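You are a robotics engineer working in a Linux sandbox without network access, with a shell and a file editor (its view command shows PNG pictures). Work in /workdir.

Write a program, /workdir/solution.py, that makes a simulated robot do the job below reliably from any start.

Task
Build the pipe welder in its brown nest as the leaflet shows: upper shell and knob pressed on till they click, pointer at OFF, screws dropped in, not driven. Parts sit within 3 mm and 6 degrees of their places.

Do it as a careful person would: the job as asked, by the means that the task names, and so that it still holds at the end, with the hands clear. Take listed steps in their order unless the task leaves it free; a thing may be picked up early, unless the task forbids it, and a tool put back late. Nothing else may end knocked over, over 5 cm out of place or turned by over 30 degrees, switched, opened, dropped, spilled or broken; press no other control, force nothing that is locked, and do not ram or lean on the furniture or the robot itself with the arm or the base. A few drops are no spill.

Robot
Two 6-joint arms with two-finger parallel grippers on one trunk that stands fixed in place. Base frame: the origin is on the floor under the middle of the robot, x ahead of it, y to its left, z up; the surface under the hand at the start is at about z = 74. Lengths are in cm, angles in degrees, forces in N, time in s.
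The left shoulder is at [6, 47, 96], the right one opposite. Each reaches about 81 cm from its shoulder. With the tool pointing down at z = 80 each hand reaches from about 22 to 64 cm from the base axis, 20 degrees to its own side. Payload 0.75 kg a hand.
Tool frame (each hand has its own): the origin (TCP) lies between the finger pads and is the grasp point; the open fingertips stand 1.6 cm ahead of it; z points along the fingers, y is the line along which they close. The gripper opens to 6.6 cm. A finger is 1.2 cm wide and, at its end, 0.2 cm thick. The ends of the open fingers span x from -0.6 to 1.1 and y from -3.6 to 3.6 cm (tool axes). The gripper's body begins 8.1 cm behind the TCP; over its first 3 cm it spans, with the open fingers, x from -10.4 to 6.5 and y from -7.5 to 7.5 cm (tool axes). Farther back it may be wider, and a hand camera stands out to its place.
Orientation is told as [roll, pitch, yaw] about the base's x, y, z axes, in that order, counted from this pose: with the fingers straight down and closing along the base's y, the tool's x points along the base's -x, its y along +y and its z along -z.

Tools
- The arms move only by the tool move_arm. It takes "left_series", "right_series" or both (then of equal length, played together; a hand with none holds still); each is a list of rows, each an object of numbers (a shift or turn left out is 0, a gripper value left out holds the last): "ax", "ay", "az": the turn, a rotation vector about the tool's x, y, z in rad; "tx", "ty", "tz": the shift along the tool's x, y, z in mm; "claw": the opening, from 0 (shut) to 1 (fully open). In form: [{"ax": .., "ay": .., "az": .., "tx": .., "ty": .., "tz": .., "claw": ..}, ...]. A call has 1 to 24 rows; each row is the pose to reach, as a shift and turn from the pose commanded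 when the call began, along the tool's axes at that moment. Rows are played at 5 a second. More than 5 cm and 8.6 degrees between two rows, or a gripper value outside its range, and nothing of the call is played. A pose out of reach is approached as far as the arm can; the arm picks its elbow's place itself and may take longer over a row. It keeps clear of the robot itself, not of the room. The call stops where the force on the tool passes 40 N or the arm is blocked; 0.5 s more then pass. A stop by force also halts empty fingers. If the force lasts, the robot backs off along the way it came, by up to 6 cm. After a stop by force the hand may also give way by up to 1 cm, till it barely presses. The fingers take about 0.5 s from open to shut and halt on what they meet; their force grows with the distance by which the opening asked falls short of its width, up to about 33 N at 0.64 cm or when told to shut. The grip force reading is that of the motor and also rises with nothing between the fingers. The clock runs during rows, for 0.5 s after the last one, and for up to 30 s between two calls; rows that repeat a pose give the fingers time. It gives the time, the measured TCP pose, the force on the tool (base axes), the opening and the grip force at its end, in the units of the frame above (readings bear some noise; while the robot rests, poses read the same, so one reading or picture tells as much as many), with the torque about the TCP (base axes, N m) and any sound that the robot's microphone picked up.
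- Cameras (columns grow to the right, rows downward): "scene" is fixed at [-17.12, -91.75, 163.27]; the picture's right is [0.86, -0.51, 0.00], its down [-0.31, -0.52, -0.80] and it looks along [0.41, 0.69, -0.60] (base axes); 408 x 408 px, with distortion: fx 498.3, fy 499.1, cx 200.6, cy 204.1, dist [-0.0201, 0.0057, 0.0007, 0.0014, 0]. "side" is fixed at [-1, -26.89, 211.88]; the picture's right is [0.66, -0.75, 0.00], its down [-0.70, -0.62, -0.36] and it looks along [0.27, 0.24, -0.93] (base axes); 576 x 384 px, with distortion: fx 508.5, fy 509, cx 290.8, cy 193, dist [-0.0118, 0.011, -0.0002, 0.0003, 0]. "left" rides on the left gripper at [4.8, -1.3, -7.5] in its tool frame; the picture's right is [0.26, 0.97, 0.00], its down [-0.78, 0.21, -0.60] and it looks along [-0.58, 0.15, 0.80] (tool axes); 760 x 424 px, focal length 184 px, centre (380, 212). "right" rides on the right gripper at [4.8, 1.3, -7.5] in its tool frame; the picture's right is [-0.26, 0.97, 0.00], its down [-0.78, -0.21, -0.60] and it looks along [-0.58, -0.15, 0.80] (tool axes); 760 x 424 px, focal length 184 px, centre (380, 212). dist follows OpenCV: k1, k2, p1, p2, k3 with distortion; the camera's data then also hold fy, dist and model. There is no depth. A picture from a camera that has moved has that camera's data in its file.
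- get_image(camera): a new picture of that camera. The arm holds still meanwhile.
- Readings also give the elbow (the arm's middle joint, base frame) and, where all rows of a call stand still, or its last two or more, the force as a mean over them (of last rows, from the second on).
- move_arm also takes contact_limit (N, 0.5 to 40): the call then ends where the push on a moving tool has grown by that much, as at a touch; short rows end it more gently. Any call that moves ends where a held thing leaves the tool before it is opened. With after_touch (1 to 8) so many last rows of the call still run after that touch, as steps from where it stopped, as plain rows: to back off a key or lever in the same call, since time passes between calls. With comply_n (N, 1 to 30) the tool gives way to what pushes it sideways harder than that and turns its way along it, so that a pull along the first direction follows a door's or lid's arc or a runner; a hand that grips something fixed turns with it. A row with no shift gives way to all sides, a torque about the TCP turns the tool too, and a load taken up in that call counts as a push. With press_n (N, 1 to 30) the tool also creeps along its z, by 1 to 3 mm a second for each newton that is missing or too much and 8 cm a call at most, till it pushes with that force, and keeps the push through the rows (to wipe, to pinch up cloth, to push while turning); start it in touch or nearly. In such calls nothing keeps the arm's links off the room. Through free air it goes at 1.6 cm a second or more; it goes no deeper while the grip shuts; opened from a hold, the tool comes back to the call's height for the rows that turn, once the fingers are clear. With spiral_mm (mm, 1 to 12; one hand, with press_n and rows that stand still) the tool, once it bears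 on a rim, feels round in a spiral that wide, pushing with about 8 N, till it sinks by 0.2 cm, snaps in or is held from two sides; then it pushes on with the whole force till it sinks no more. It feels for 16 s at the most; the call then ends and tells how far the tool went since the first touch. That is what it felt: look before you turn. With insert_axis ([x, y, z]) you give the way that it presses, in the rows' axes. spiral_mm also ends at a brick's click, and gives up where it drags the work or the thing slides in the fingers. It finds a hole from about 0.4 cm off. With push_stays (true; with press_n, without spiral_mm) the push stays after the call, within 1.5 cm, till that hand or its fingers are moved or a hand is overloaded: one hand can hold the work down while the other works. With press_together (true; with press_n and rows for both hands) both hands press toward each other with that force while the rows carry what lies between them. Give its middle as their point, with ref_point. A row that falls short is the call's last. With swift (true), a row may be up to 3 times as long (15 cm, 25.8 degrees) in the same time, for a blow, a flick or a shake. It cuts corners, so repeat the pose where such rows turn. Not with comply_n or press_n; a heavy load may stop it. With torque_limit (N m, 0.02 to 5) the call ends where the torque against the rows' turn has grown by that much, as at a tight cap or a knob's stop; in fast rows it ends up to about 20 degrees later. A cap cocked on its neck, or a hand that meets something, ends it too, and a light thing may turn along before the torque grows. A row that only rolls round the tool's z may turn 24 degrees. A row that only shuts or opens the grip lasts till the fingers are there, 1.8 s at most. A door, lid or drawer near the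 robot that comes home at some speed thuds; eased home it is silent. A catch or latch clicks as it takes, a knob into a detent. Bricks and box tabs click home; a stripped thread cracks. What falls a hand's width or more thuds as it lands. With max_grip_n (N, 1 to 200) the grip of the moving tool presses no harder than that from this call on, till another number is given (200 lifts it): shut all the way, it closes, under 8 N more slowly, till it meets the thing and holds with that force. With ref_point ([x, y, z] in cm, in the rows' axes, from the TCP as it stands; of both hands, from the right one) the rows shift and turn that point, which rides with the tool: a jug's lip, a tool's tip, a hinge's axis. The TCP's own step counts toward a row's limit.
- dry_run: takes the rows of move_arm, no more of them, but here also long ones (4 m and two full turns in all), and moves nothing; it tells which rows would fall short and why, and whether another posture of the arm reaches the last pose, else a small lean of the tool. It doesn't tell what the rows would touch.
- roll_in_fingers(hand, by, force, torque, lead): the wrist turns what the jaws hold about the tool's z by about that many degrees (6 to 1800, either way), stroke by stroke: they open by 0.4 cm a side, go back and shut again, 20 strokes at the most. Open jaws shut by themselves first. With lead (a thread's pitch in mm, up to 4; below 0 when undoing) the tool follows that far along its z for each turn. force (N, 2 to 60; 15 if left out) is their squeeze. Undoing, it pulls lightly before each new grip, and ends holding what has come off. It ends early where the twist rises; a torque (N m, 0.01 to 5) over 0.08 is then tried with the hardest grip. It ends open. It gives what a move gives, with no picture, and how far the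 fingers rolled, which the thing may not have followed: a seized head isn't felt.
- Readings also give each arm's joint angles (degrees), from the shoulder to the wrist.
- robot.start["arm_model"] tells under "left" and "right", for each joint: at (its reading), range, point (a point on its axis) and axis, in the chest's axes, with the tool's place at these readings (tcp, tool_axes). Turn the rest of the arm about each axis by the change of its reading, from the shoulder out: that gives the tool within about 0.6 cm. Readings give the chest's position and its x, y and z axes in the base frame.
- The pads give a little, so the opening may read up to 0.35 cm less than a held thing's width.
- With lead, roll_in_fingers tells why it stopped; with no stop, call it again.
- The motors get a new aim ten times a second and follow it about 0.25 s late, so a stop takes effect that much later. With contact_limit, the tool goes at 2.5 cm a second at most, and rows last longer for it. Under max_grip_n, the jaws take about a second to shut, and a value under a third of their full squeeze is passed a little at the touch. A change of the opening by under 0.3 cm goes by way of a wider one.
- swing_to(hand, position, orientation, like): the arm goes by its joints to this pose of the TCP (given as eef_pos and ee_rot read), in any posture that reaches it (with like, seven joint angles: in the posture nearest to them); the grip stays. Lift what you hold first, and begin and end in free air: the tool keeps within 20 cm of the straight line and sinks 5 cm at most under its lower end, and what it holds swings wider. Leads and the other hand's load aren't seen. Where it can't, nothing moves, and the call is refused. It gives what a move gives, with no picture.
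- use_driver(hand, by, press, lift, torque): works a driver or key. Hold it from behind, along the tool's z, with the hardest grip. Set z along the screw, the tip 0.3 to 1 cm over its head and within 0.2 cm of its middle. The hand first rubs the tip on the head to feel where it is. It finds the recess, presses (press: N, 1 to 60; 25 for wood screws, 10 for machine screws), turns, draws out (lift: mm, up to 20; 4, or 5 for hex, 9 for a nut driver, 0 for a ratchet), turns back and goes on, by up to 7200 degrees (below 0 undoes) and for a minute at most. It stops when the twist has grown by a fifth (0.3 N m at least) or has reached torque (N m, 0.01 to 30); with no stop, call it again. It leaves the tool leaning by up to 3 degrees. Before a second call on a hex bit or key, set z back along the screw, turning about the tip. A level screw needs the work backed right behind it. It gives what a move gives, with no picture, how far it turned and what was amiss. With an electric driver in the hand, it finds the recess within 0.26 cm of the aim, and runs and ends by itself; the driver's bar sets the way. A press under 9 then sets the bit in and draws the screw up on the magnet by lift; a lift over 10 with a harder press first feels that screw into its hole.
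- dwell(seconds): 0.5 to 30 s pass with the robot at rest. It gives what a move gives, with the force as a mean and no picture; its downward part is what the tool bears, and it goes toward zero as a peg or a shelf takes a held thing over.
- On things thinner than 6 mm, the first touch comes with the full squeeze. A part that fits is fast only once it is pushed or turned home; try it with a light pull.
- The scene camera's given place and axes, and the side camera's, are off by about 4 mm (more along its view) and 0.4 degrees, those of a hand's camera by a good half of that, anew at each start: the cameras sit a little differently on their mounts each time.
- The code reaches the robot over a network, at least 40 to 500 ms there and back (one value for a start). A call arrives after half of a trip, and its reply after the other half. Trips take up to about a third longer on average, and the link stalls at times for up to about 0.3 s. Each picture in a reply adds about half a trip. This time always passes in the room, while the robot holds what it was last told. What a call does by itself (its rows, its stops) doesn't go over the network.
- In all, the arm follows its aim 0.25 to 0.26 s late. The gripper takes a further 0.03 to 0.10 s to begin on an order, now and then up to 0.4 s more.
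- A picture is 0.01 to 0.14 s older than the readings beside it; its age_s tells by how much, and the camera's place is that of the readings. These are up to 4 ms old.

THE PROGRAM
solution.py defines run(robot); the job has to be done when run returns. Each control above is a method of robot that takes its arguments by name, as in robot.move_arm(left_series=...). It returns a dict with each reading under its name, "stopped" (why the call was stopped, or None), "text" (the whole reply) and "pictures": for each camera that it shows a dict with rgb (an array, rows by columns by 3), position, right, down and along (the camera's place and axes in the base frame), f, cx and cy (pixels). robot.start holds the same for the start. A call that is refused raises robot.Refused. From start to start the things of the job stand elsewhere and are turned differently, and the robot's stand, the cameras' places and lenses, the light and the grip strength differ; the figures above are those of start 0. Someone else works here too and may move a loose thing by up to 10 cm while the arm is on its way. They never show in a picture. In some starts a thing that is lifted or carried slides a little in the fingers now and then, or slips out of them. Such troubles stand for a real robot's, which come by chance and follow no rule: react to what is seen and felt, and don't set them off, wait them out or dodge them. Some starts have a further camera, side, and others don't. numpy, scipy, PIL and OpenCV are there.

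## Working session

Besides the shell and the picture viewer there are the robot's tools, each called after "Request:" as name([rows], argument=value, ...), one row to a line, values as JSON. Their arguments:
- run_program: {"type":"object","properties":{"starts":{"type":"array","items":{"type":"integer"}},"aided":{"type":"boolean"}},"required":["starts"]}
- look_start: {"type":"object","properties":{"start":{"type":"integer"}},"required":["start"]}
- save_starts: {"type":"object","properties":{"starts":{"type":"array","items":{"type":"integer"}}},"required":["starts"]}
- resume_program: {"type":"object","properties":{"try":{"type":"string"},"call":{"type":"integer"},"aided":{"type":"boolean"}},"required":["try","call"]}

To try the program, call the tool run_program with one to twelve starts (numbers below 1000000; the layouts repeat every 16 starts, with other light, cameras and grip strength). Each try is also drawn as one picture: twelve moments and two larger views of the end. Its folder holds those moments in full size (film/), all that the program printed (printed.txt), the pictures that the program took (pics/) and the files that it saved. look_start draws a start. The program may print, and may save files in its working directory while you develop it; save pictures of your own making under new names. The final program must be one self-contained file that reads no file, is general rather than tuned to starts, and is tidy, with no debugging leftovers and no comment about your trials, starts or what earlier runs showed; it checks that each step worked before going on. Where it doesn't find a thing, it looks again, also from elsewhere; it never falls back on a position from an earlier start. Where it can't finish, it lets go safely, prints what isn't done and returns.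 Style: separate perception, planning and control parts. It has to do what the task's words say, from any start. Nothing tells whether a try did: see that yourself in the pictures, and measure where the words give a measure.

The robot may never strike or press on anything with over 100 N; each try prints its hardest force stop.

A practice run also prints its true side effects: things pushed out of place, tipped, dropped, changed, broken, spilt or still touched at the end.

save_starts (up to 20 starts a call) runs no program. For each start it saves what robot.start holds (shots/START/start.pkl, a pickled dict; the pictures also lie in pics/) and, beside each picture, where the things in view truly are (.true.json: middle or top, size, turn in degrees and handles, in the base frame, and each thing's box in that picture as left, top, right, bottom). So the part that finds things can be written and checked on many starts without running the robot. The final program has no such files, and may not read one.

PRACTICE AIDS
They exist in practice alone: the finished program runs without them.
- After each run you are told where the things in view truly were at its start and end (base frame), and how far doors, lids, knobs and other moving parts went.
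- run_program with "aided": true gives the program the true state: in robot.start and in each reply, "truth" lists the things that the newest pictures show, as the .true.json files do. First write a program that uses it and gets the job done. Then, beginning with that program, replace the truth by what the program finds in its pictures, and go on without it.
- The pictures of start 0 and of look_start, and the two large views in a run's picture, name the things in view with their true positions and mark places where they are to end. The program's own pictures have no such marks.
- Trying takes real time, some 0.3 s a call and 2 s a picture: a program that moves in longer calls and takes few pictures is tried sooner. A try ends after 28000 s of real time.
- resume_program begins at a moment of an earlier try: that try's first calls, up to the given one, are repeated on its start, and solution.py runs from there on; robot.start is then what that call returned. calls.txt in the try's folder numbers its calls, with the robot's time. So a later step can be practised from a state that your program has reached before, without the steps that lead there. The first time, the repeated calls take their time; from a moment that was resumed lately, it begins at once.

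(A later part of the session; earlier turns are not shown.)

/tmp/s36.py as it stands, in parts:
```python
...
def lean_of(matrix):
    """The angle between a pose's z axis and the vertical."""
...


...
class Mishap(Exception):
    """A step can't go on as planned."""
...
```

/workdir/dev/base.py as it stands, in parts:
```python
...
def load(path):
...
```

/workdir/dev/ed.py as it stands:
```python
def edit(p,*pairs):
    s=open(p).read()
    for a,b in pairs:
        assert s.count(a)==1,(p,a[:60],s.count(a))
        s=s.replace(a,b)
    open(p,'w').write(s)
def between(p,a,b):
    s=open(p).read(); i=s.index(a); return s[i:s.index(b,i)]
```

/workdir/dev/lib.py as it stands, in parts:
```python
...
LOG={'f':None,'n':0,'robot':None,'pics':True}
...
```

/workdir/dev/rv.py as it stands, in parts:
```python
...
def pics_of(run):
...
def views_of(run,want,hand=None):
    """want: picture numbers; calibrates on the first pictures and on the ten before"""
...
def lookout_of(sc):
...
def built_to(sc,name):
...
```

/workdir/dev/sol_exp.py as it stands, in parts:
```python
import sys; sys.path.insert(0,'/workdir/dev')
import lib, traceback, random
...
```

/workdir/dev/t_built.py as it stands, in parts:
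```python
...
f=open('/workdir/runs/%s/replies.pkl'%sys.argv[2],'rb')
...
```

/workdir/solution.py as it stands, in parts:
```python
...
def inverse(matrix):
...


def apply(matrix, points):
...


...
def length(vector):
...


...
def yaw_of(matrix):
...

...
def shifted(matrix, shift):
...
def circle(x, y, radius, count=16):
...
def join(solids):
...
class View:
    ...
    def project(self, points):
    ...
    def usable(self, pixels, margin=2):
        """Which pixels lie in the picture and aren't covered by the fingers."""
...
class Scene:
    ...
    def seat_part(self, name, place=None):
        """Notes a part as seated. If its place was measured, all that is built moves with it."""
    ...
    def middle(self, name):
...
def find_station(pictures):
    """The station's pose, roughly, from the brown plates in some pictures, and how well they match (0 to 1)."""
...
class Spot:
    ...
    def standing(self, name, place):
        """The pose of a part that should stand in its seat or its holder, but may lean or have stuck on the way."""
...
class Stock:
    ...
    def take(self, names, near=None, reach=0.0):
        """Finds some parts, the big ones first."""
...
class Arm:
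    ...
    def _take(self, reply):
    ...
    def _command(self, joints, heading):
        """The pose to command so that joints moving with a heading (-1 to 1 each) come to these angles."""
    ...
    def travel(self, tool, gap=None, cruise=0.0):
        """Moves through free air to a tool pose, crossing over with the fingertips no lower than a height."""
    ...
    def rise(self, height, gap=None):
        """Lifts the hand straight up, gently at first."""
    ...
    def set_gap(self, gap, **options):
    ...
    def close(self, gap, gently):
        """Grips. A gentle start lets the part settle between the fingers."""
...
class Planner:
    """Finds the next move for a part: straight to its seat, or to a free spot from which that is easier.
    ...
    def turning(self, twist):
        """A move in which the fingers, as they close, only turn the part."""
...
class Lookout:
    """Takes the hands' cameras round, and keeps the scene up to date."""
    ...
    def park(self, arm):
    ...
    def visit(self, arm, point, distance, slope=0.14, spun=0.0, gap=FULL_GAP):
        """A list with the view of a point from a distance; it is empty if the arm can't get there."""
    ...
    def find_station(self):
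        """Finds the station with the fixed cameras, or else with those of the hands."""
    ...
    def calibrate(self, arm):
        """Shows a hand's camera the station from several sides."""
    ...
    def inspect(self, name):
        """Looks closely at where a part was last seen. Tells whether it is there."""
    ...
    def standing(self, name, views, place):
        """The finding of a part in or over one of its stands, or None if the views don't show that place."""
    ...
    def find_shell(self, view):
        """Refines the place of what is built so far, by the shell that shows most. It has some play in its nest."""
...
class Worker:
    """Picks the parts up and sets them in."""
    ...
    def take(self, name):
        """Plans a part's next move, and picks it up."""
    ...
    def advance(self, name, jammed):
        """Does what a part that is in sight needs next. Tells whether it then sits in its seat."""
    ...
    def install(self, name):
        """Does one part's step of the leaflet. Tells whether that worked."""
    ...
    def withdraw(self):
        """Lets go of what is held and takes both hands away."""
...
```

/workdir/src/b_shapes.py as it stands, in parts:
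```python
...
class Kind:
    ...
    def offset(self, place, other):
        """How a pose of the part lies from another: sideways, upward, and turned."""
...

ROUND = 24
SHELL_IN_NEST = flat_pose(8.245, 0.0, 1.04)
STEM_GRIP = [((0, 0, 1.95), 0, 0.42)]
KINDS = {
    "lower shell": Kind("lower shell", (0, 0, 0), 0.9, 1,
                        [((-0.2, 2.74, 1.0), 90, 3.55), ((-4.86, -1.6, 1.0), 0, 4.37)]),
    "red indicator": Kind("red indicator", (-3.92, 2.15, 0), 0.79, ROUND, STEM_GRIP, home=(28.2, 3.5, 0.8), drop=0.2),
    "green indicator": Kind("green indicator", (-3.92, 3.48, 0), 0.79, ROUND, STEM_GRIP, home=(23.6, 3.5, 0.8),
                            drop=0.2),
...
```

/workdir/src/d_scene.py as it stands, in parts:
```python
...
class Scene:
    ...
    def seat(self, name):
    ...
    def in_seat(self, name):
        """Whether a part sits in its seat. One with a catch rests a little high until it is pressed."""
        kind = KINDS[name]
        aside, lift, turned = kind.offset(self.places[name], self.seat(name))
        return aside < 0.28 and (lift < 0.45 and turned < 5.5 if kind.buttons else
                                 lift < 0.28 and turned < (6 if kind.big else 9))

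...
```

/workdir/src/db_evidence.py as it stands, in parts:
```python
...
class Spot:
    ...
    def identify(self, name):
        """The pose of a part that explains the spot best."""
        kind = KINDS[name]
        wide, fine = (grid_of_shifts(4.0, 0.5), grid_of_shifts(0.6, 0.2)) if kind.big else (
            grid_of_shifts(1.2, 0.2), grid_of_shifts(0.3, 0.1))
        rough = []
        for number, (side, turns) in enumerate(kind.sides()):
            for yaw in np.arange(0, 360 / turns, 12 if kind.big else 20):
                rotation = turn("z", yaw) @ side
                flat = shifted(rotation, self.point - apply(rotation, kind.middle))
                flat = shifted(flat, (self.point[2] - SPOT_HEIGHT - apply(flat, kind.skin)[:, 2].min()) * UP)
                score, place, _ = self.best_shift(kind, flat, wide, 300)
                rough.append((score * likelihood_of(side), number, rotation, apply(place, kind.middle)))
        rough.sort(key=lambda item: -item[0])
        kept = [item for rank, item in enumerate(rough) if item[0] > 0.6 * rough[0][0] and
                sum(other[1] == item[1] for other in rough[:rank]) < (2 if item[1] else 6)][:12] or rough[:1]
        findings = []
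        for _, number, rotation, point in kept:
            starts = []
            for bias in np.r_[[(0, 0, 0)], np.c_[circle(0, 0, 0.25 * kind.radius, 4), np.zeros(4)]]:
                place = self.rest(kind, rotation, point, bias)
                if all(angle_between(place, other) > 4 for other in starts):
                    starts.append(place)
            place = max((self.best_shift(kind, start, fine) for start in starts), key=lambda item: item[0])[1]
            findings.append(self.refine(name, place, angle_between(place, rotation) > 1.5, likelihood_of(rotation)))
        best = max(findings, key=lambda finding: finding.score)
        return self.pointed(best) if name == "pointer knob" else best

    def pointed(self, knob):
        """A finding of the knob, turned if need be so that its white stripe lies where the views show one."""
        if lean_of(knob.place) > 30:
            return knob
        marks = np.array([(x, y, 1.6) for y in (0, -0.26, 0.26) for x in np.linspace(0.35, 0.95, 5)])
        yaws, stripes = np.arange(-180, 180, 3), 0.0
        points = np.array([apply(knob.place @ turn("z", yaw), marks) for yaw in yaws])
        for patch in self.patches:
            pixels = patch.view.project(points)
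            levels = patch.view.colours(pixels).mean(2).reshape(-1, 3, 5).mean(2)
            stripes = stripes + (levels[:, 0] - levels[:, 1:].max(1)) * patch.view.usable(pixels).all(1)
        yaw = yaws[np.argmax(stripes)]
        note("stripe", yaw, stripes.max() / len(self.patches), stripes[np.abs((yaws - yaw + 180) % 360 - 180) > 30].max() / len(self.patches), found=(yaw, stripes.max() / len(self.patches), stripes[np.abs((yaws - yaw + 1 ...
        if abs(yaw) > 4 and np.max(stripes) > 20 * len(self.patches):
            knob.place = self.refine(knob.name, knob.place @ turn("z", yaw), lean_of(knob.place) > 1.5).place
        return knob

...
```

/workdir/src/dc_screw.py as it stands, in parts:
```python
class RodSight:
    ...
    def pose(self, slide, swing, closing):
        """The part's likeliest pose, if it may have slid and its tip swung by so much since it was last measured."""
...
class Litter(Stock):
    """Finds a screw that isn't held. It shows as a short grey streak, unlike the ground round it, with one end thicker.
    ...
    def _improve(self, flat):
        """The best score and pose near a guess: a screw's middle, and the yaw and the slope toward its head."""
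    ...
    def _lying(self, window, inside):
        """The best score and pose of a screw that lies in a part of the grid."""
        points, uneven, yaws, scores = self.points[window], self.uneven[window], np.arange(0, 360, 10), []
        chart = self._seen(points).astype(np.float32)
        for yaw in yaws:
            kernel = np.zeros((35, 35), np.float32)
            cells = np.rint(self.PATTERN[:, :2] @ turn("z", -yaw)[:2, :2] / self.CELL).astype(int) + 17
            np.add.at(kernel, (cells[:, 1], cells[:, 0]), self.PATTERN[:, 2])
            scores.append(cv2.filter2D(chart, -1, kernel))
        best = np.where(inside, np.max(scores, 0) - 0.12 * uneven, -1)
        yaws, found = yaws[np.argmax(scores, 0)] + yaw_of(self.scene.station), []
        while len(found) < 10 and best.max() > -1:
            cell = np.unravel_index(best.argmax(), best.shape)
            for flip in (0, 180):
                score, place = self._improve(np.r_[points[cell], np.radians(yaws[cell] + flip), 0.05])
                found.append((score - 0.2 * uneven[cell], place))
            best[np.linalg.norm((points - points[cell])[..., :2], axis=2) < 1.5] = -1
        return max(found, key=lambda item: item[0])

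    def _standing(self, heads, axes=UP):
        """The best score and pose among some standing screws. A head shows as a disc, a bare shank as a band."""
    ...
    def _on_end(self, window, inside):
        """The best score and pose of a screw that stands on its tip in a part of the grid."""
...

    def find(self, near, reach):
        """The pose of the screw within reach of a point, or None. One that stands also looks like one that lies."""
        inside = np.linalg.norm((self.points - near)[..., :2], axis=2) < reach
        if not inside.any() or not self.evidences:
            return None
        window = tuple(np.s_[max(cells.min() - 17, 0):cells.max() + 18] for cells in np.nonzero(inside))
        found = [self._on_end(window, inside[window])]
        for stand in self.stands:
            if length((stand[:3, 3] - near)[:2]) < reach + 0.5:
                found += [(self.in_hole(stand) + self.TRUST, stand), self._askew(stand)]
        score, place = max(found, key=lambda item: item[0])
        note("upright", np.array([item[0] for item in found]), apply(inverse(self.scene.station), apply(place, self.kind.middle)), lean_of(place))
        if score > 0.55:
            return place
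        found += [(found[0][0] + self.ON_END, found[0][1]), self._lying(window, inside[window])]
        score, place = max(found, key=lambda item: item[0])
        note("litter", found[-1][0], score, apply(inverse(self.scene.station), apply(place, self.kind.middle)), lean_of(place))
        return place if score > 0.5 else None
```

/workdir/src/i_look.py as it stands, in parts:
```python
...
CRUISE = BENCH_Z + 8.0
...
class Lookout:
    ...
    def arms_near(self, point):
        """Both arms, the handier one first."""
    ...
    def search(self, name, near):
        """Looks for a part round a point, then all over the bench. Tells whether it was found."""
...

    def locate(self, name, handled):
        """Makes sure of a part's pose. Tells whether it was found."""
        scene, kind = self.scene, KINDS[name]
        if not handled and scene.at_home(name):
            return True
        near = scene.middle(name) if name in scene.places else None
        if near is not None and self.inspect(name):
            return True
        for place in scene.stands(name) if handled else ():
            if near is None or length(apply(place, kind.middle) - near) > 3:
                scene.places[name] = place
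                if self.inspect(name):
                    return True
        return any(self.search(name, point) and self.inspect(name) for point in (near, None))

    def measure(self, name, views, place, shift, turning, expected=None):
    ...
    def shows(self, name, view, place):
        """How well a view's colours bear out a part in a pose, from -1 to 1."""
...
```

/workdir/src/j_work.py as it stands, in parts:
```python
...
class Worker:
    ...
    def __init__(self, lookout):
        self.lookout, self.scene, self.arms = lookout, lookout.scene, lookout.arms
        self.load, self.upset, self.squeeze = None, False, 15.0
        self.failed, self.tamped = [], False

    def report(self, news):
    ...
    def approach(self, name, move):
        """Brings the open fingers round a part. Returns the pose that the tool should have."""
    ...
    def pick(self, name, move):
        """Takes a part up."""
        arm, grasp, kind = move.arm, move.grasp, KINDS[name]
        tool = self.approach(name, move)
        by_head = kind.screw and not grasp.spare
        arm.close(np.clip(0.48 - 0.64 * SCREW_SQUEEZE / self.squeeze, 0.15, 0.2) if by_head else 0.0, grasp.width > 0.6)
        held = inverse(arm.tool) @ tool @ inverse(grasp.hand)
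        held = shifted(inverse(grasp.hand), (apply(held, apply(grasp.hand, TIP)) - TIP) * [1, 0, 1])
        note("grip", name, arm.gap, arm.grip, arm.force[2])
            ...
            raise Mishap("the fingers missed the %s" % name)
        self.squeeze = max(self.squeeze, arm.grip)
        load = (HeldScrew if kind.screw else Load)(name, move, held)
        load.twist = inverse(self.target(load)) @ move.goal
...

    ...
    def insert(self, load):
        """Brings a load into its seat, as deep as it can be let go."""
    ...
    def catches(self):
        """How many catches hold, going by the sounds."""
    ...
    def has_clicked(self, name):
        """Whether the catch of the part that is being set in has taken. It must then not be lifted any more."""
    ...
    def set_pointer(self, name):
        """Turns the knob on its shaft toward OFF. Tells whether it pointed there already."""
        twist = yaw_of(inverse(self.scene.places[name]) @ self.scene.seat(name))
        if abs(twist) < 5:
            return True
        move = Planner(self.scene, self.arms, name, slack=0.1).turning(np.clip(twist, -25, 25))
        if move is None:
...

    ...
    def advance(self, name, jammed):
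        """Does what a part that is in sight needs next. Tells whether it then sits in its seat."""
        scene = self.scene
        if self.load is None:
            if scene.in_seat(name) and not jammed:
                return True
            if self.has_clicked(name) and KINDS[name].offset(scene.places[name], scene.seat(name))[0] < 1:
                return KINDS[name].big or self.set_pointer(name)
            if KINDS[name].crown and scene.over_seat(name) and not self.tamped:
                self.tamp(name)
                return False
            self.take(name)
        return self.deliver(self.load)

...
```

View /workdir/v/a.png

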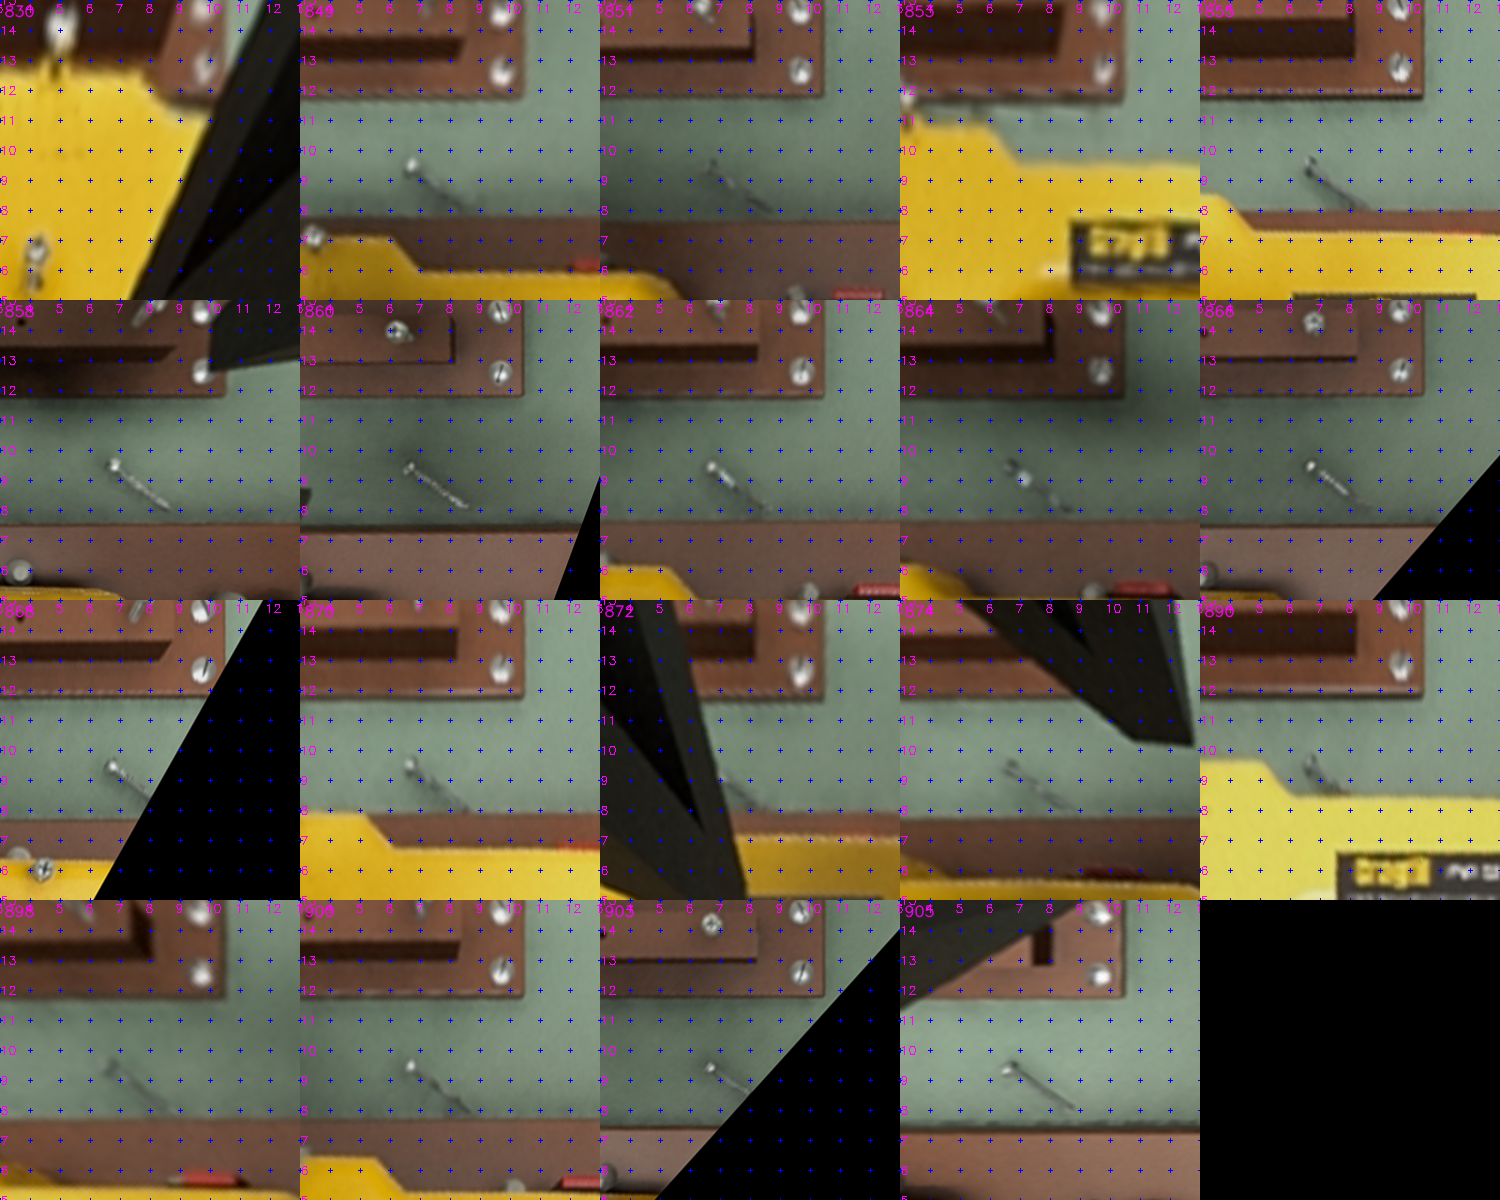

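```bash
cd /workdir && cat > /tmp/e37.py <<'EOF'
import sys; sys.path.insert(0,'/workdir/dev')
from ed import edit
edit('/workdir/src/d_scene.py',
 ('''        return aside < 0.28 and (lift < 0.45 and turned < 5.5 if kind.buttons else
                                 lift < 0.28 and turned < (6 if kind.big else 9))''',
  '''        slack = POINTER_SLACK if name == KNOB else 6 if kind.big else 9
        return aside < 0.28 and lift < (0.45 if kind.buttons else 0.28) and turned < slack'''))
edit('/workdir/src/b_shapes.py',('ROUND = 24\n','ROUND = 24\nKNOB, POINTER_SLACK = "pointer knob", 3.5\n'))
s=open('/workdir/src/db_evidence.py').read().replace('if name == "pointer knob" else','if name == KNOB else')
open('/workdir/src/db_evidence.py','w').write(s)
edit('/workdir/src/db_evidence.py',
 ('if abs(yaw) > 4 and np.max','if np.max'),
 ('np.arange(-180, 180, 3), 0.0','np.arange(-180, 180, 1.5), 0.0'),
 ('knob, turned if need be so that','knob, turned so that'))
edit('/workdir/src/j_work.py',
 ('self.failed, self.tamped = [], False\n','self.failed, self.tamped, self.strokes = [], False, 0\n'),
 ('''        arm, grasp, kind = move.arm, move.grasp, KINDS[name]
        tool = self.approach(name, move)
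''','''        arm, grasp, kind, catches = move.arm, move.grasp, KINDS[name], self.catches()
        tool = self.approach(name, move)
'''),
 ('''        self.squeeze = max(self.squeeze, arm.grip)
''','''        if self.catches() > catches:
            raise Mishap("the %s has clicked in under the fingers" % name)
        self.squeeze = max(self.squeeze, arm.grip)
'''),
 ('''        if abs(twist) < 5:
            return True
''','''        if abs(twist) < POINTER_SLACK + self.strokes:
            return True
        self.strokes += 0.5
'''),
 ('''        scene = self.scene
        if self.load is None:
            if scene.in_seat(name) and not jammed:
                return True
            if self.has_clicked(name) and KINDS[name].offset(scene.places[name], scene.seat(name))[0] < 1:
                return KINDS[name].big or self.set_pointer(name)
''','''        scene = self.scene
        if self.load is None:
            aside, lift, _ = KINDS[name].offset(scene.places[name], scene.seat(name))
            fast = self.has_clicked(name) and aside < 1
            level = aside < 0.28 and lift < 0.45 and lean_of(scene.places[name]) < 5
            if name == KNOB and (fast or level and not jammed):
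                return self.set_pointer(name)
            if fast or scene.in_seat(name) and not jammed:
                return True
'''))
EOF
python /tmp/e37.py && python build.py /tmp/s37.py | grep -v "unused local"
grep -n "^def \|^class " dev/lib.py; sed -n '/^def true_scene/,/^def /p;/^def startof/,/^def /p' dev/lib.py; awk '$2>1160 && $2<1175' runs/036_start113/calls.txt | tr '\n' ';'; cat src/f_eye.py | head -45
```

```text
undefined set() unused {'run'}
long []
3135 lines
6:def wrap(degrees, period=360.0): return (degrees + period / 2) % period - period / 2
8:def tile(ims,w):
12:def label(im,t,y=16): return cv2.putText(np.ascontiguousarray(im),str(t),(4,y),0,.5,(255,0,255),1,cv2.LINE_AA)
13:def save(im,f='a'): cv2.imwrite(f'/workdir/v/{f}.png',np.ascontiguousarray(im[...,::-1]))
14:def Kmat(v): return np.array([[v.focal[0],0,v.centre[0]],[0,v.focal[1],v.centre[1]],[0,0,1]])
15:def ortho(v,frame,x0,x1,y0,y1,z,S,grid=True):
20:def gridded(im,x0,x1,y0,y1,S):
27:def crop(v,c,half,n,pts=(),gamma=1.0):
39:def edgepts(v,solid,place,others=None,spacing=1.5): return apply(place,Outline(v,solid,place,others,spacing).points)
40:def overlay(v,items,s=2):
47:def truth(s):
52:def goff(s): return np.array(truth(s)['mica shield']['centre'])-[58.4,-33,76]
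53:def startof(s): return pickle.load(open(f'/workdir/shots/{s}/start.pkl','rb'))
54:def rot_rpy(rpy): return Rotation.from_euler('xyz',rpy,degrees=True).as_matrix()@np.diag([-1.,1,-1])
55:def tool_of(r,h): return pose(r[h+'_eef_pos'],rot_rpy(r[h+'_ee_rot']))
56:def data012(s): return pickle.load(open(f'/workdir/runs/012_start{s}/data.pkl','rb'))
57:def zoom(im,x0,x1,y0,y1,S,gamma=1.,step=10):
66:def mask_fingers(v,cam,gap,grow=3):
71:def handeye(shots,h):
83:def station_pose(s): return flat_pose(*(goff(s)+[44.2,2,74]),-90)
84:def views(s,name=None):
86:def showfit(v,fit,s=1):
88:def best_views(V,c,n,maxd=30,elev=(0,90)):
94:def scan_truth(s):
96:def part_pose(s,name):
98:def median_ortho(V,F,x0,x1,y0,y1,z,S,minel=40):
106:def true_place(t,name):
110:def true_scene(s):
116:class FakeRobot:
119:def _fmt(a):
124:def state(L): return "(%.1f %.1f %.1f F%.0f)" % (*(10 * about_z(np.pi / 2) @ (-L.miss() - L.kind.entry * UP)), L.arm.force[2])
125:class _P(pickle.Pickler):
127:class _U(pickle.Unpickler):
129:def load_snapshot(f,robot):
132:def note(*a,view=None,fit=None,screw=None,snapshot=None,found=None):
144:class Spy:
156:def digest(s,o):
162:def replies(run):
167:class Replay:
182:def restore(run,call):
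184:def said(arm): return ' / '.join(l for l in arm.reply['text'].split('\n') if not l.startswith(('left_','right_','clock','chest','left joints','right joints')))
185:def dev_robot(robot):
187:def dev_truth(R,sc,n,s):
191:def dev_fill(R,s):
199:def fitpics(fit,n=360,dots=True):
206:def loadviews(f):
210:def survey_of(s):
def startof(s): return pickle.load(open(f'/workdir/shots/{s}/start.pkl','rb'))
def rot_rpy(rpy): return Rotation.from_euler('xyz',rpy,degrees=True).as_matrix()@np.diag([-1.,1,-1])
def true_scene(s):
    sc=Scene(station_pose(s)); T=truth(s)
    for n in KINDS:
        if n in T and KINDS[n].home is None: sc.places[n]=true_place(T[n],n)
    if 'leaflet' in T: t=T['leaflet']; sc.leaflet=flat_pose(*t['centre'][:2],74,t['yaw'])@pose([0,-9.65,0])
    return sc
class FakeRobot:
    def __init__(s,k): s.start=startof(k)
LOG={'f':None,'n':0,'robot':None,'pics':True}
def _fmt(a):
709 1160.8 s move_arm;710 1161.8 s move_arm;711 1162.8 s move_arm;712 1164.8 s move_arm;713 1168.7 s move_arm;714 1173.3 s move_arm;715 1173.4 s get_image;

class HandCamera:
    """A hand's camera: it finds its own place on the hand from the fingers, and the hand's from landmarks."""

    RAIL_ROW = 362

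    def __init__(self, picture, read_pose, calibration):
        self.calibration = calibration
        self.told_mount = inverse(read_pose) @ View(picture).camera
        self.mount = self.told_mount
        self.mount_belief = belief([0.25, 0.25, 0.5], 0.15, self.mount)
        self.mount_views = 0

    def learn_mount(self, picture, gap):
        """Corrects the camera's place on the hand by the outline of the fingers."""
        view = View(picture, pose(rotation=self.mount[:3, :3]))
        view.hidden[335:] = 1
        shape = fingers(gap).at(*-self.mount[:3, 3])
        start, reaches = (pose(), (3, 2)) if self.mount_views else (self._dark_match(view, shape), (7, 5, 3, 2))
        fit = Fit([view], shape, start, self.mount_belief, None, reaches, 4.0, pose(), rim_only=True)
        if fit.support > 0.4:
            self.mount = inverse(fit.place @ pose(-self.mount[:3, 3])) @ view.camera
            self.mount_belief = fit.information
            self.mount_views += 1
        return fit.support

    def _dark_match(self, view, shape):
        """The shift of the fingers at which their outline best parts dark from bright."""
        outline = Outline(view, shape, pose(), None, 6.0, rim_only=True)
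        outward = outline.normals * np.where(outline.open[1], 4, -4)[:, None]
        across, along = np.arange(-0.9, 1.0, 0.15), np.arange(-1.8, 1.9, 0.2)
        shifts = np.array(list(itertools.product(across, across, along))) @ self.mount[:3, :3].T
        pixels = view.project(outline.points + shifts[:, None])
        inside, outside = (view.colours(pixels + sign * outward).mean(2) for sign in (-1, 1))
        return pose(shifts[(np.clip((outside - inside) / 40, -1, 1) * (inside < 80)).mean(1).argmax()])

    def view(self, picture, gap):
        """A view that stands where the calibration expects it, with the fingers masked."""
        joints = self.calibration.chain.solve(View(picture).camera @ inverse(self.told_mount))
        tool = self.calibration.tool(joints)
        view = View(picture, tool @ self.mount)
        view.joints, view.tool = joints, tool
        view.hidden[self.RAIL_ROW:] = 1
        view.cover(fingers(gap).moved(tool), 2)
```

Request:
save_starts(starts=[113])

```text
shots/113: start.pkl, pics/000_scene.true.json, pics/000_right.true.json, pics/000_left.true.json, pics/000_side.true.json
```

```bash
cd /workdir && cp /tmp/s37.py solution.py && cat >> solution.py <<'EOF'


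def run(robot):
    import pickle, traceback
    class Shim:
        start = pickle.load(open('/workdir/shots/113/start.pkl', 'rb'))
        def __getattr__(self, k): return getattr(robot, k)
    def truth(tag):
        r = robot.get_image(camera='right')
        T = r.get('truth'); T = T.get('things', T) if isinstance(T, dict) else T
        print(tag, [t for t in (T.items() if isinstance(T, dict) else T) if 'knob' in str(t) or 'upper' in str(t)])
    k = Lookout(Shim())
    now = robot.dwell(seconds=0.5)
    for arm in k.arms:
        arm._take(now); arm.aim = arm._command(arm.joints, arm.heading)
    k.find_station(); sc = k.scene
    for n in KINDS:
        if n == KNOB: break
        sc.seat_part(n)
    sc.places[KNOB] = sc.seat(KNOB); k.sounds[:] = ['snap', 'snap']
    k.calibrate(k.arms[1]); w = Worker(k); w.arms = k.arms = k.arms[1:]
    k.find_shell(k.visit(k.arms[0], sc.middle('upper shell'), 16, 0.3)[0]); truth('before')
    def show(tag):
        k.inspect(KNOB); print(tag, 'measured', yaw_of(inverse(sc.seat(KNOB)) @ sc.places[KNOB]), k.sounds); truth(tag)
    try:
        for i in range(3):
            show('loop %d' % i)
            if w.advance(KNOB, False): print('accepted'); break
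        m = Planner(sc, w.arms, KNOB, slack=0.1).turning(-15); w.approach(KNOB, m); m.arm.close(0.0, True); print(m.arm.gap, m.arm.force); m.arm.set_gap(2.0); m.arm.rise(3.0)
        w.strokes = 0
        for i in range(3):
            show('back %d' % i)
            if w.advance(KNOB, False): print('accepted'); break
    except Exception:
        print(traceback.format_exc())
    k.park(k.arms[0])
EOF
python -c "import solution"
```

```text
(no output)
```

Request:
resume_program(try="036_start113", call=712, aided=true)

```text
start 113: the program ran to its end; ended at 1262 s after 57 calls; force stops 0; side effects: none; picture: runs/038_start113/film.png
truly, at the start (base frame, cm): lower shell middle [31.7, 28.6, 74.9], turned -90.0 degrees; heater unit middle [48.3, 17.2, 75.8], turned -42.0 degrees; green indicator middle [42.7, -26.6, 76.2], turned -90.0 degrees; red indicator middle [42.7, -31.2, 76.2], turned -90.0 degrees; lamp keeper middle [31.9, -37.4, 74.6], turned -10.0 degrees; shaft bush middle [48.3, -24.5, 75.2], turned 22.0 degrees; dial thermostat middle [58.2, -8.1, 76.1], turned 19.0 degrees; terminal block middle [24.6, -11.0, 75.0], turned -118.0 degrees; blue capacitor middle [58.0, -38.3, 74.4], turned -12.0 degrees; rocker switch middle [64.6, -31.5, 74.8], turned -14.0 degrees; mains inlet middle [49.8, -28.5, 75.4], turned 2.0 degrees; mica shield middle [53.4, -38.0, 76.0], turned -90.0 degrees; upper shell middle [28.5, -25.6, 74.9], turned 85.0 degrees; pointer knob middle [45.1, -35.5, 75.4], turned -10.0 degrees; leaflet middle [72.6, -1.2, 87.3], turned -89.0 degrees
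truly, at the end (base frame, cm): lower shell middle [39.2, -11.2, 75.9], turned -89.0 degrees; heater unit middle [42.0, 3.8, 76.9], turned -90.0 degrees; green indicator middle [42.6, -7.3, 76.5], turned -104.0 degrees; red indicator middle [41.3, -7.2, 76.5], turned -78.0 degrees; lamp keeper middle [42.0, -7.2, 76.5], turned -90.0 degrees; shaft bush middle [36.3, -6.3, 77.5], turned 58.0 degrees; dial thermostat middle [36.8, -6.3, 77.5], turned -88.0 degrees; terminal block middle [41.9, -10.6, 76.4], turned 91.0 degrees; blue capacitor middle [42.0, -12.4, 76.4], turned 91.0 degrees; rocker switch middle [43.5, -14.5, 77.0], turned 0.0 degrees; mains inlet middle [41.9, -17.7, 77.0], turned -90.0 degrees; mica shield middle [41.9, -5.3, 76.8], turned -89.0 degrees; upper shell middle [39.2, -11.2, 77.9], turned -89.0 degrees; pointer knob middle [36.3, -6.3, 79.7], turned -92.0 degrees; black test lead middle [33.7, -57.6, 74.2]; black test plug middle [47.1, -55.0, 74.6], turned -90.0 degrees
before [{'name': 'upper shell', 'centre': [39.2, -11.2, 77.9], 'size': [14.1, 11.1, 1.9], 'yaw': -90.0, 'tilt': 0, 'foot_top_z': [76.9, 78.8]}, {'name': 'pointer knob', 'centre': [36.4, -6.3, 79.7], 'size': [2.6, 2.6, 1.6], 'yaw': -85.0, 'tilt': 0, 'foot_top_z': [78.9, 80.5]}]
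loop 0 measured 4.309811440473611 ['snap', 'snap']
loop 0 [{'name': 'upper shell', 'centre': [39.2, -11.2, 77.9], 'size': [14.1, 11.1, 1.9], 'yaw': -90.0, 'tilt': 0, 'foot_top_z': [76.9, 78.8]}]
loop 1 measured 2.2053647507054617 ['snap', 'snap']
loop 1 [{'name': 'upper shell', 'centre': [39.2, -11.2, 77.9], 'size': [14.1, 11.1, 1.9], 'yaw': -90.0, 'tilt': 0, 'foot_top_z': [76.9, 78.8]}]
accepted
0.48 [-1.2 -0.8  4.4]
back 0 measured -8.501918199113428 ['snap', 'snap']
back 0 [{'name': 'upper shell', 'centre': [39.2, -11.2, 77.9], 'size': [14.1, 11.1, 1.9], 'yaw': -90.0, 'tilt': 0, 'foot_top_z': [76.9, 78.8]}]
back 1 measured -0.8592751113747407 ['snap', 'snap']
back 1 [{'name': 'upper shell', 'centre': [39.2, -11.2, 77.9], 'size': [14.1, 11.1, 1.9], 'yaw': -89.0, 'tilt': 0, 'foot_top_z': [76.9, 78.8]}]
accepted
```

```bash
cd /workdir && cp bak/solution_036.py solution.py
```

```text
(no output)
```

```bash
cd /workdir && cat > /tmp/e37b.py <<'EOF'
import sys; sys.path.insert(0,'/workdir/dev')
from ed import edit
edit('/workdir/src/dc_screw.py',
 ('''        """The best score and pose of a screw that lies in a part of the grid."""''',
  '''        """The scores and poses of the likeliest lying screws in a part of the grid, the best first."""'''),
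 ('''            for flip in (0, 180):
                score, place = self._improve(np.r_[points[cell], np.radians(yaws[cell] + flip), 0.05])
                found.append((score - 0.2 * uneven[cell], place))
''','''            score, place = max((self._improve(np.r_[points[cell], np.radians(yaws[cell] + flip), 0.05])
                                for flip in (0, 180)), key=lambda item: item[0])
            found.append((score - 0.2 * uneven[cell], place))
'''),
 ('''        return max(found, key=lambda item: item[0])

    def _standing''','''        return sorted(found, key=lambda item: -item[0])

    def _standing'''),
 ('''    def find(self, near, reach):
        """The pose of the screw within reach of a point, or None. One that stands also looks like one that lies."""
        inside = np.linalg.norm((self.points - near)[..., :2], axis=2) < reach
        if not inside.any() or not self.evidences:
            return None
        window = tuple(np.s_[max(cells.min() - 17, 0):cells.max() + 18] for cells in np.nonzero(inside))
        found = [self._on_end(window, inside[window])]
''','''    def _area(self, near, reach):
        """The part of the grid round a point and which of its cells are within reach, or None if nothing shows."""
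        inside = np.linalg.norm((self.points - near)[..., :2], axis=2) < reach
        if not inside.any() or not self.evidences:
            return None
        window = tuple(np.s_[max(cells.min() - 17, 0):cells.max() + 18] for cells in np.nonzero(inside))
        return window, inside[window]

    def suspects(self, near, reach):
        """The poses within reach of a point that are worth a closer look, the likeliest first."""
        area = self._area(near, reach)
        return [] if area is None else [place for score, place in self._lying(*area)[:5] if score > 0.25]

    def find(self, near, reach):
        """The pose of the screw within reach of a point, or None. One that stands also looks like one that lies."""
        area = self._area(near, reach)
        if area is None:
            return None
        found = [self._on_end(*area)]
'''),
 ('self._lying(window, inside[window])]','self._lying(*area)[0]]'))
edit('/workdir/src/i_look.py',
 ('''    def locate(self, name, handled):''','''    def comb(self, name, near):
        """Looks for a screw from close by, as it hardly shows against the bench. Tells whether it was found."""
        scene, arm = self.scene, self.arms_near(near)[0]
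        scene.places.pop(name, None)
        offsets = np.r_[[(0, 0)], circle(0, 0, 6, 5), circle(0, 0, 12, 9)]
        spots = np.clip(apply(inverse(scene.station), near)[:2] + offsets, (-48, -13), (40, 20))
        views = [view for x, y in spots for view in self.visit(arm, apply(scene.station, [x, y, 1]), 14, 0.3)]
        for place in Litter(scene, views, name).suspects(near, 17):
            scene.places[name] = place
            if self.inspect(name):
                return True
        return False

    def locate(self, name, handled):'''),
 ('''        return any(self.search(name, point) and self.inspect(name) for point in (near, None))
''','''        if any(self.search(name, point) and self.inspect(name) for point in (near, None)):
            return True
        return kind.screw and self.comb(name, scene.station[:3, 3] if near is None else near)
'''))
EOF
python /tmp/e37b.py && python build.py /tmp/s37.py | grep -v "unused local"
cat > /tmp/l123b.py <<'EOF'
import sys; sys.path.insert(0,'/workdir/dev')
from rv import *
sc,V=pickle.load(open('/tmp/l123.pkl','rb')); sc.places.pop('screw 4'); near=apply(sc.station,[7,6,6])
for vs in ([858,860],[858,860,832,866,903],[862,864,866,868,870]):
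    print(vs,[np.round(apply(inverse(sc.station),apply(p,KINDS['screw 4'].middle)),1).tolist() for p in Litter(sc,[V[n] for n in vs],'screw 4').suspects(near,17)])
LOG['f']=sys.stdout; print(Litter(sc,[V[858],V[860]],'screw 4').find(np.array([47.9,-15.7,74.2]),2.5) is not None)
EOF
python /tmp/l123b.py
cp /tmp/s37.py solution.py && cat >> solution.py <<'EOF'


def run(robot):
    import pickle, traceback
    class Shim:
        start = pickle.load(open('/workdir/shots/113/start.pkl', 'rb'))
        def __getattr__(self, k): return getattr(robot, k)
    k = Lookout(Shim())
    now = robot.dwell(seconds=0.5)
    for arm in k.arms:
        arm._take(now); arm.aim = arm._command(arm.joints, arm.heading)
    k.find_station(); sc = k.scene
    for n in KINDS:
        if n == 'screw 1': break
        sc.seat_part(n)
    k.sounds[:] = ['snap', 'snap']
    k.calibrate(k.arms[1]); w = Worker(k); w.arms = k.arms = k.arms[1:]; arm = k.arms[0]
    k.find_shell(k.visit(arm, sc.middle('upper shell'), 16, 0.3)[0]); name = 'screw 1'
    try:
        w.take(name); load = w.load
        arm.travel(shifted(arm.tool, apply(sc.station, [3, 9.4, 1.2]) - load.place()[:3, 3]), None, CRUISE)
        near = apply(load.place(), load.kind.middle) + [-3, 2, 3]
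        arm.set_gap(2.0); w.load = None; arm.rise(6)
        ok = k.comb(name, near)
        print('comb', ok, sc.middle(name).round(1) if name in sc.places else None, lean_of(sc.places.get(name, pose())))
        T = robot.get_image(camera='right').get('truth'); T = T.get('things', T) if isinstance(T, dict) else T
        print([t['centre'] for t in T if 'screw' in t['name']])
        if ok:
            print('seated', w.advance(name, False))
    except Exception:
        print(traceback.format_exc())
EOF
python -c "import solution"
```

```text
undefined set() unused {'run'}
long []
3162 lines
[858, 860] [[7.6, 8.8, 0.2], [0.4, -4.2, 1.3], [16.3, 6.8, 1.3], [2.4, 5.9, 1.2], [1.7, -2.7, 5.3]]
[858, 860, 832, 866, 903] [[7.6, 8.8, 0.2], [0.3, -4.3, 1.2], [16.3, 6.8, 1.3], [1.5, -3.1, 5.0], [14.5, 2.7, 5.1]]
[862, 864, 866, 868, 870] [[13.3, 1.8, 5.0], [7.6, 8.8, 0.2], [9.6, 13.6, 0.6], [16.4, 5.8, 1.2], [1.9, 0.1, 5.1]]
0 c0 upright [0.11] [6.63 9.38 1.38] 0.00 
0 c0 litter 0.85 0.85 [7.63 8.77 0.22] 87.14 
True
```

Request:
resume_program(try="036_start113", call=712, aided=true)

```text
start 113: the program ran to its end; ended at 1294 s after 92 calls; force stops 0; side effects: none; picture: runs/039_start113/film.png
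truly, at the start (base frame, cm): lower shell middle [31.7, 28.6, 74.9], turned -90.0 degrees; heater unit middle [48.3, 17.2, 75.8], turned -42.0 degrees; green indicator middle [42.7, -26.6, 76.2], turned -90.0 degrees; red indicator middle [42.7, -31.2, 76.2], turned -90.0 degrees; lamp keeper middle [31.9, -37.4, 74.6], turned -10.0 degrees; shaft bush middle [48.3, -24.5, 75.2], turned 22.0 degrees; dial thermostat middle [58.2, -8.1, 76.1], turned 19.0 degrees; terminal block middle [24.6, -11.0, 75.0], turned -118.0 degrees; blue capacitor middle [58.0, -38.3, 74.4], turned -12.0 degrees; rocker switch middle [64.6, -31.5, 74.8], turned -14.0 degrees; mains inlet middle [49.8, -28.5, 75.4], turned 2.0 degrees; mica shield middle [53.4, -38.0, 76.0], turned -90.0 degrees; upper shell middle [28.5, -25.6, 74.9], turned 85.0 degrees; pointer knob middle [45.1, -35.5, 75.4], turned -10.0 degrees; leaflet middle [72.6, -1.2, 87.3], turned -89.0 degrees
truly, at the end (base frame, cm): lower shell middle [39.2, -11.2, 75.9], turned -90.0 degrees; heater unit middle [42.0, 3.7, 76.9], turned -90.0 degrees; rocker switch middle [43.4, -14.6, 77.0], turned 0.0 degrees; shell screw middle [36.1, -29.1, 74.2], turned 176.0 degrees; upper shell middle [39.2, -11.2, 77.9], turned -90.0 degrees; pointer knob middle [36.4, -6.3, 79.7], turned -85.0 degrees; black test plug middle [47.1, -55.0, 74.6], turned -90.0 degrees; black test lead middle [33.7, -57.6, 74.2]; black test plug middle [47.1, -60.2, 74.6], turned -90.0 degrees; green test plug middle [47.1, -65.8, 74.6], turned -90.0 degrees; green test lead middle [33.7, -68.4, 74.2]; green test plug middle [47.1, -71.0, 74.6], turned -90.0 degrees
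comb True [48.9 -4.8 74.2] 87.13521102434588
[[48.6, -4.6, 74.2], [52.7, 0.5, 75.7], [52.7, -3.0, 75.7], [52.7, -6.5, 75.7], [52.7, -10.0, 75.7]]
seated False
```

```bash
cd /workdir && cp bak/solution_036.py solution.py
```

```text
(no output)
```

```bash
cd /workdir && cp /tmp/s37.py bak/solution_037.py && cp -r src bak/src_037 && cat > /tmp/kall.py <<'EOF'
import sys; sys.path.insert(0,'/workdir/dev')
from rv import *
for s in range(112,123):
    run='036_start%d'%s
    P=[x[0] for x in pics_of(run)][-40:-8]
    sc,V=views_of(run,P); built_to(sc,'screw 1'); k=lookout_of(sc); r=[]
    for n,v in sorted(V.items()):
        seat=sc.seat('pointer knob')
        if length(v.eye-seat[:3,3])>17 or not v.usable(v.project(apply(seat,[[0,0,1.6]])))[0]: continue
        k.find_shell(v); seat=sc.seat('pointer knob'); f=k.standing('pointer knob',[v],seat)
        if f and f.plausible:
            a,l,t=KINDS[KNOB].offset(f.place,seat); r.append('%.1f/%.2f'%(yaw_of(inverse(seat)@f.place),a))
    print(run,' '.join(r),flush=True)
EOF
(python /tmp/kall.py > /tmp/kall.txt 2>&1 &) ; timeout 170 python dev/t_built.py bak/solution_037.py 032_start67 2>&1 | tail -22 | cut -c1-120; cat /tmp/kall.txt
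cp /tmp/s37.py solution.py && cat >> solution.py <<'EOF'


def run(robot):
    import pickle
    class Shim:
        start = pickle.load(open('/workdir/shots/113/start.pkl', 'rb'))
        def __getattr__(self, k): return getattr(robot, k)
    k = Lookout(Shim())
    now = robot.dwell(seconds=0.5)
    for arm in k.arms:
        arm._take(now); arm.aim = arm._command(arm.joints, arm.heading)
    k.find_station(); sc = k.scene
    for n in KINDS:
        if n == KNOB: break
        sc.seat_part(n)
    sc.places[KNOB] = sc.seat(KNOB); k.sounds[:] = ['snap', 'snap']
    for arm in k.arms[::-1]:
        k.calibrate(arm)
    k.find_shell(k.visit(k.arms[1], sc.middle('upper shell'), 16, 0.3)[0])
    worker, steps = Worker(k), list(KINDS)[-6:]
    while steps and worker.install(steps[0]):
        steps.pop(0)
    worker.withdraw()
    print("Not done: " + ", ".join(steps) if steps else "The pipe welder is built.")
EOF
python -c "import solution"
```

```text
 158 s: the lower shell is in
 190 s: the red indicator is in
 221 s: the green indicator is in
 286 s: the lamp keeper is in
differs at 175 move_arm move_arm 36 36
 340 s: the mica shield is in
 400 s: the dial thermostat is in
 469 s: the shaft bush is in
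 554 s: the terminal block is in
 606 s: the blue capacitor is in
 656 s: the rocker switch is in
 718 s: the mains inlet is in
 771 s: the heater unit is in
 844 s: the upper shell is in
 891 s: the pointer knob is in
 936 s: the screw 1 is in
 971 s: the screw 2 is in
1009 s: the screw 3 is in
1076 s: the screw 4 is in
diverged 734
036_start112 -1.0/0.07 -1.2/0.07 -0.6/0.07 -1.1/0.01 -1.1/0.03 -1.2/0.02 -1.4/0.02 -0.4/0.02 -1.0/0.04 1.8/0.05 1.0/0.05 0.7/0.05 0.8/0.05 0.1/0.03 2.8/0.06 0.6/0.07
036_start113 6.5/0.05 5.4/0.13 3.8/0.02 5.8/0.05 4.6/0.05 5.4/0.04 4.1/0.02 4.2/0.04 3.6/0.03 3.8/0.02 4.8/0.02 4.8/0.02 0.1/0.06 5.0/0.05
036_start114 -0.9/0.36 -0.2/0.10 -0.3/0.00 1.5/0.02 0.6/0.02 1.6/0.02 -0.6/0.03 -0.6/0.04 -0.2/0.04 -0.3/0.03 -0.1/0.09 0.2/0.04 0.1/0.10
036_start115 -0.0/0.21 -0.5/0.06 -2.2/0.03 -1.7/0.04 -0.7/0.08 -0.4/0.07 -1.8/0.05 -2.3/0.02 -0.1/0.04 -1.6/0.02
036_start116 -1.1/0.10 -2.9/0.11 0.4/0.04 0.1/0.05 -0.6/0.07 0.1/0.05 -0.5/0.03 -0.8/0.02 -0.1/0.04 0.1/0.01 -0.1/0.05 1.0/0.10 1.1/0.09 0.2/0.03 -1.3/0.11
036_start117 -0.0/0.02 -1.9/0.06 1.6/0.03 -1.7/0.03 -1.7/0.03 -0.5/0.03 -0.6/0.02 -1.0/0.04 1.8/0.03 1.7/0.04 1.4/0.04 1.4/0.04 0.1/0.03 1.0/0.07 6.3/0.08
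```

Request:
resume_program(try="036_start113", call=712)

```text
start 113: the program ran to its end; ended at 1464 s after 227 calls; force stops 0; side effects: none; picture: runs/040_start113/film.png
truly, at the start (base frame, cm): lower shell middle [31.7, 28.6, 74.9], turned -90.0 degrees; heater unit middle [48.3, 17.2, 75.8], turned -42.0 degrees; green indicator middle [42.7, -26.6, 76.2], turned -90.0 degrees; red indicator middle [42.7, -31.2, 76.2], turned -90.0 degrees; lamp keeper middle [31.9, -37.4, 74.6], turned -10.0 degrees; shaft bush middle [48.3, -24.5, 75.2], turned 22.0 degrees; dial thermostat middle [58.2, -8.1, 76.1], turned 19.0 degrees; terminal block middle [24.6, -11.0, 75.0], turned -118.0 degrees; blue capacitor middle [58.0, -38.3, 74.4], turned -12.0 degrees; rocker switch middle [64.6, -31.5, 74.8], turned -14.0 degrees; mains inlet middle [49.8, -28.5, 75.4], turned 2.0 degrees; mica shield middle [53.4, -38.0, 76.0], turned -90.0 degrees; upper shell middle [28.5, -25.6, 74.9], turned 85.0 degrees; pointer knob middle [45.1, -35.5, 75.4], turned -10.0 degrees; leaflet middle [72.6, -1.2, 87.3], turned -89.0 degrees
truly, at the end (base frame, cm): lower shell middle [39.2, -11.3, 75.9], turned -90.0 degrees; heater unit middle [42.0, 3.7, 76.9], turned -90.0 degrees; rocker switch middle [43.4, -14.7, 77.0], turned 2.0 degrees; mains inlet middle [41.7, -17.9, 77.0], turned -91.0 degrees; shell screw middle [44.1, -6.6, 78.2], turned -90.0 degrees; shell screw middle [39.3, -6.2, 78.2], turned -72.0 degrees; shell screw middle [34.3, -5.1, 78.2], turned -135.0 degrees; shell screw middle [34.2, -7.9, 78.2], turned -92.0 degrees; upper shell middle [39.2, -11.3, 77.9], turned -90.0 degrees; pointer knob middle [36.4, -6.3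, 79.7], turned -89.0 degrees; black test lead middle [33.7, -57.6, 74.2]; black test plug middle [47.1, -55.0, 74.6], turned -90.0 degrees; black test plug middle [47.1, -60.2, 74.6], turned -90.0 degrees; green test lead middle [33.7, -68.4, 74.2]; green test plug middle [47.1, -65.8, 74.6], turned -90.0 degrees; green test plug middle [47.1, -71.0, 74.6], turned -90.0 degrees
1228 s: the pointer knob isn't in its seat yet
1236 s: the pointer knob is in
1281 s: the screw 1 is in
1330 s: the screw 2 isn't in its seat yet
1338 s: the screw 2 is in
1378 s: the screw 3 is in
1421 s: the screw 4 is in
1461 s: the screw 5 is in
The pipe welder is built.
```

```bash
cd /workdir && cp bak/solution_037.py solution.py; tail -5 /tmp/kall.txt
```

```text
036_start118 -0.2/0.32 -0.9/0.02 -1.7/0.04 0.9/0.06 -1.0/0.06 0.7/0.03 -1.8/0.11 0.7/0.03 -1.0/0.04 -0.8/0.06 0.2/0.08 -1.5/0.07 -0.5/0.02 0.1/0.05 0.1/0.05
036_start119 -0.7/0.24 -1.4/0.21 0.0/0.06 -0.4/0.05 -1.4/0.03 -0.3/0.03 0.4/0.03 1.3/0.02 -0.0/0.03 1.7/0.04 2.3/0.03 1.6/0.05 1.8/0.05
036_start120 0.1/0.11 -2.4/0.09 -0.7/0.15 -2.7/0.01 -0.9/0.04 -2.4/0.03 -1.3/0.05 -0.9/0.04 -2.1/0.06 -2.8/0.05 0.1/0.08 -2.8/0.04
036_start121 -1.3/0.07 0.1/0.05 -0.0/0.03 -0.1/0.05 0.4/0.02 -0.2/0.05 0.6/0.05 0.3/0.05 0.3/0.06 0.2/0.06 0.4/0.04 0.9/0.05 -0.3/0.05 0.0/0.04 6.0/0.01 1.8/0.06 1.2/0.06
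036_start122 -0.5/0.09 -0.4/0.07 -0.6/0.07 -0.9/0.02 -0.6/0.03 -0.8/0.02 -1.2/0.04 -0.1/0.04 -0.5/0.03 0.2/0.03 0.2/0.03 -0.0/0.03 0.2/0.03 0.0/0.03 0.1/0.04 0.0/0.03 0.0/0.02 4.3/0.05 0.4/0.07 1.5/0.07
```

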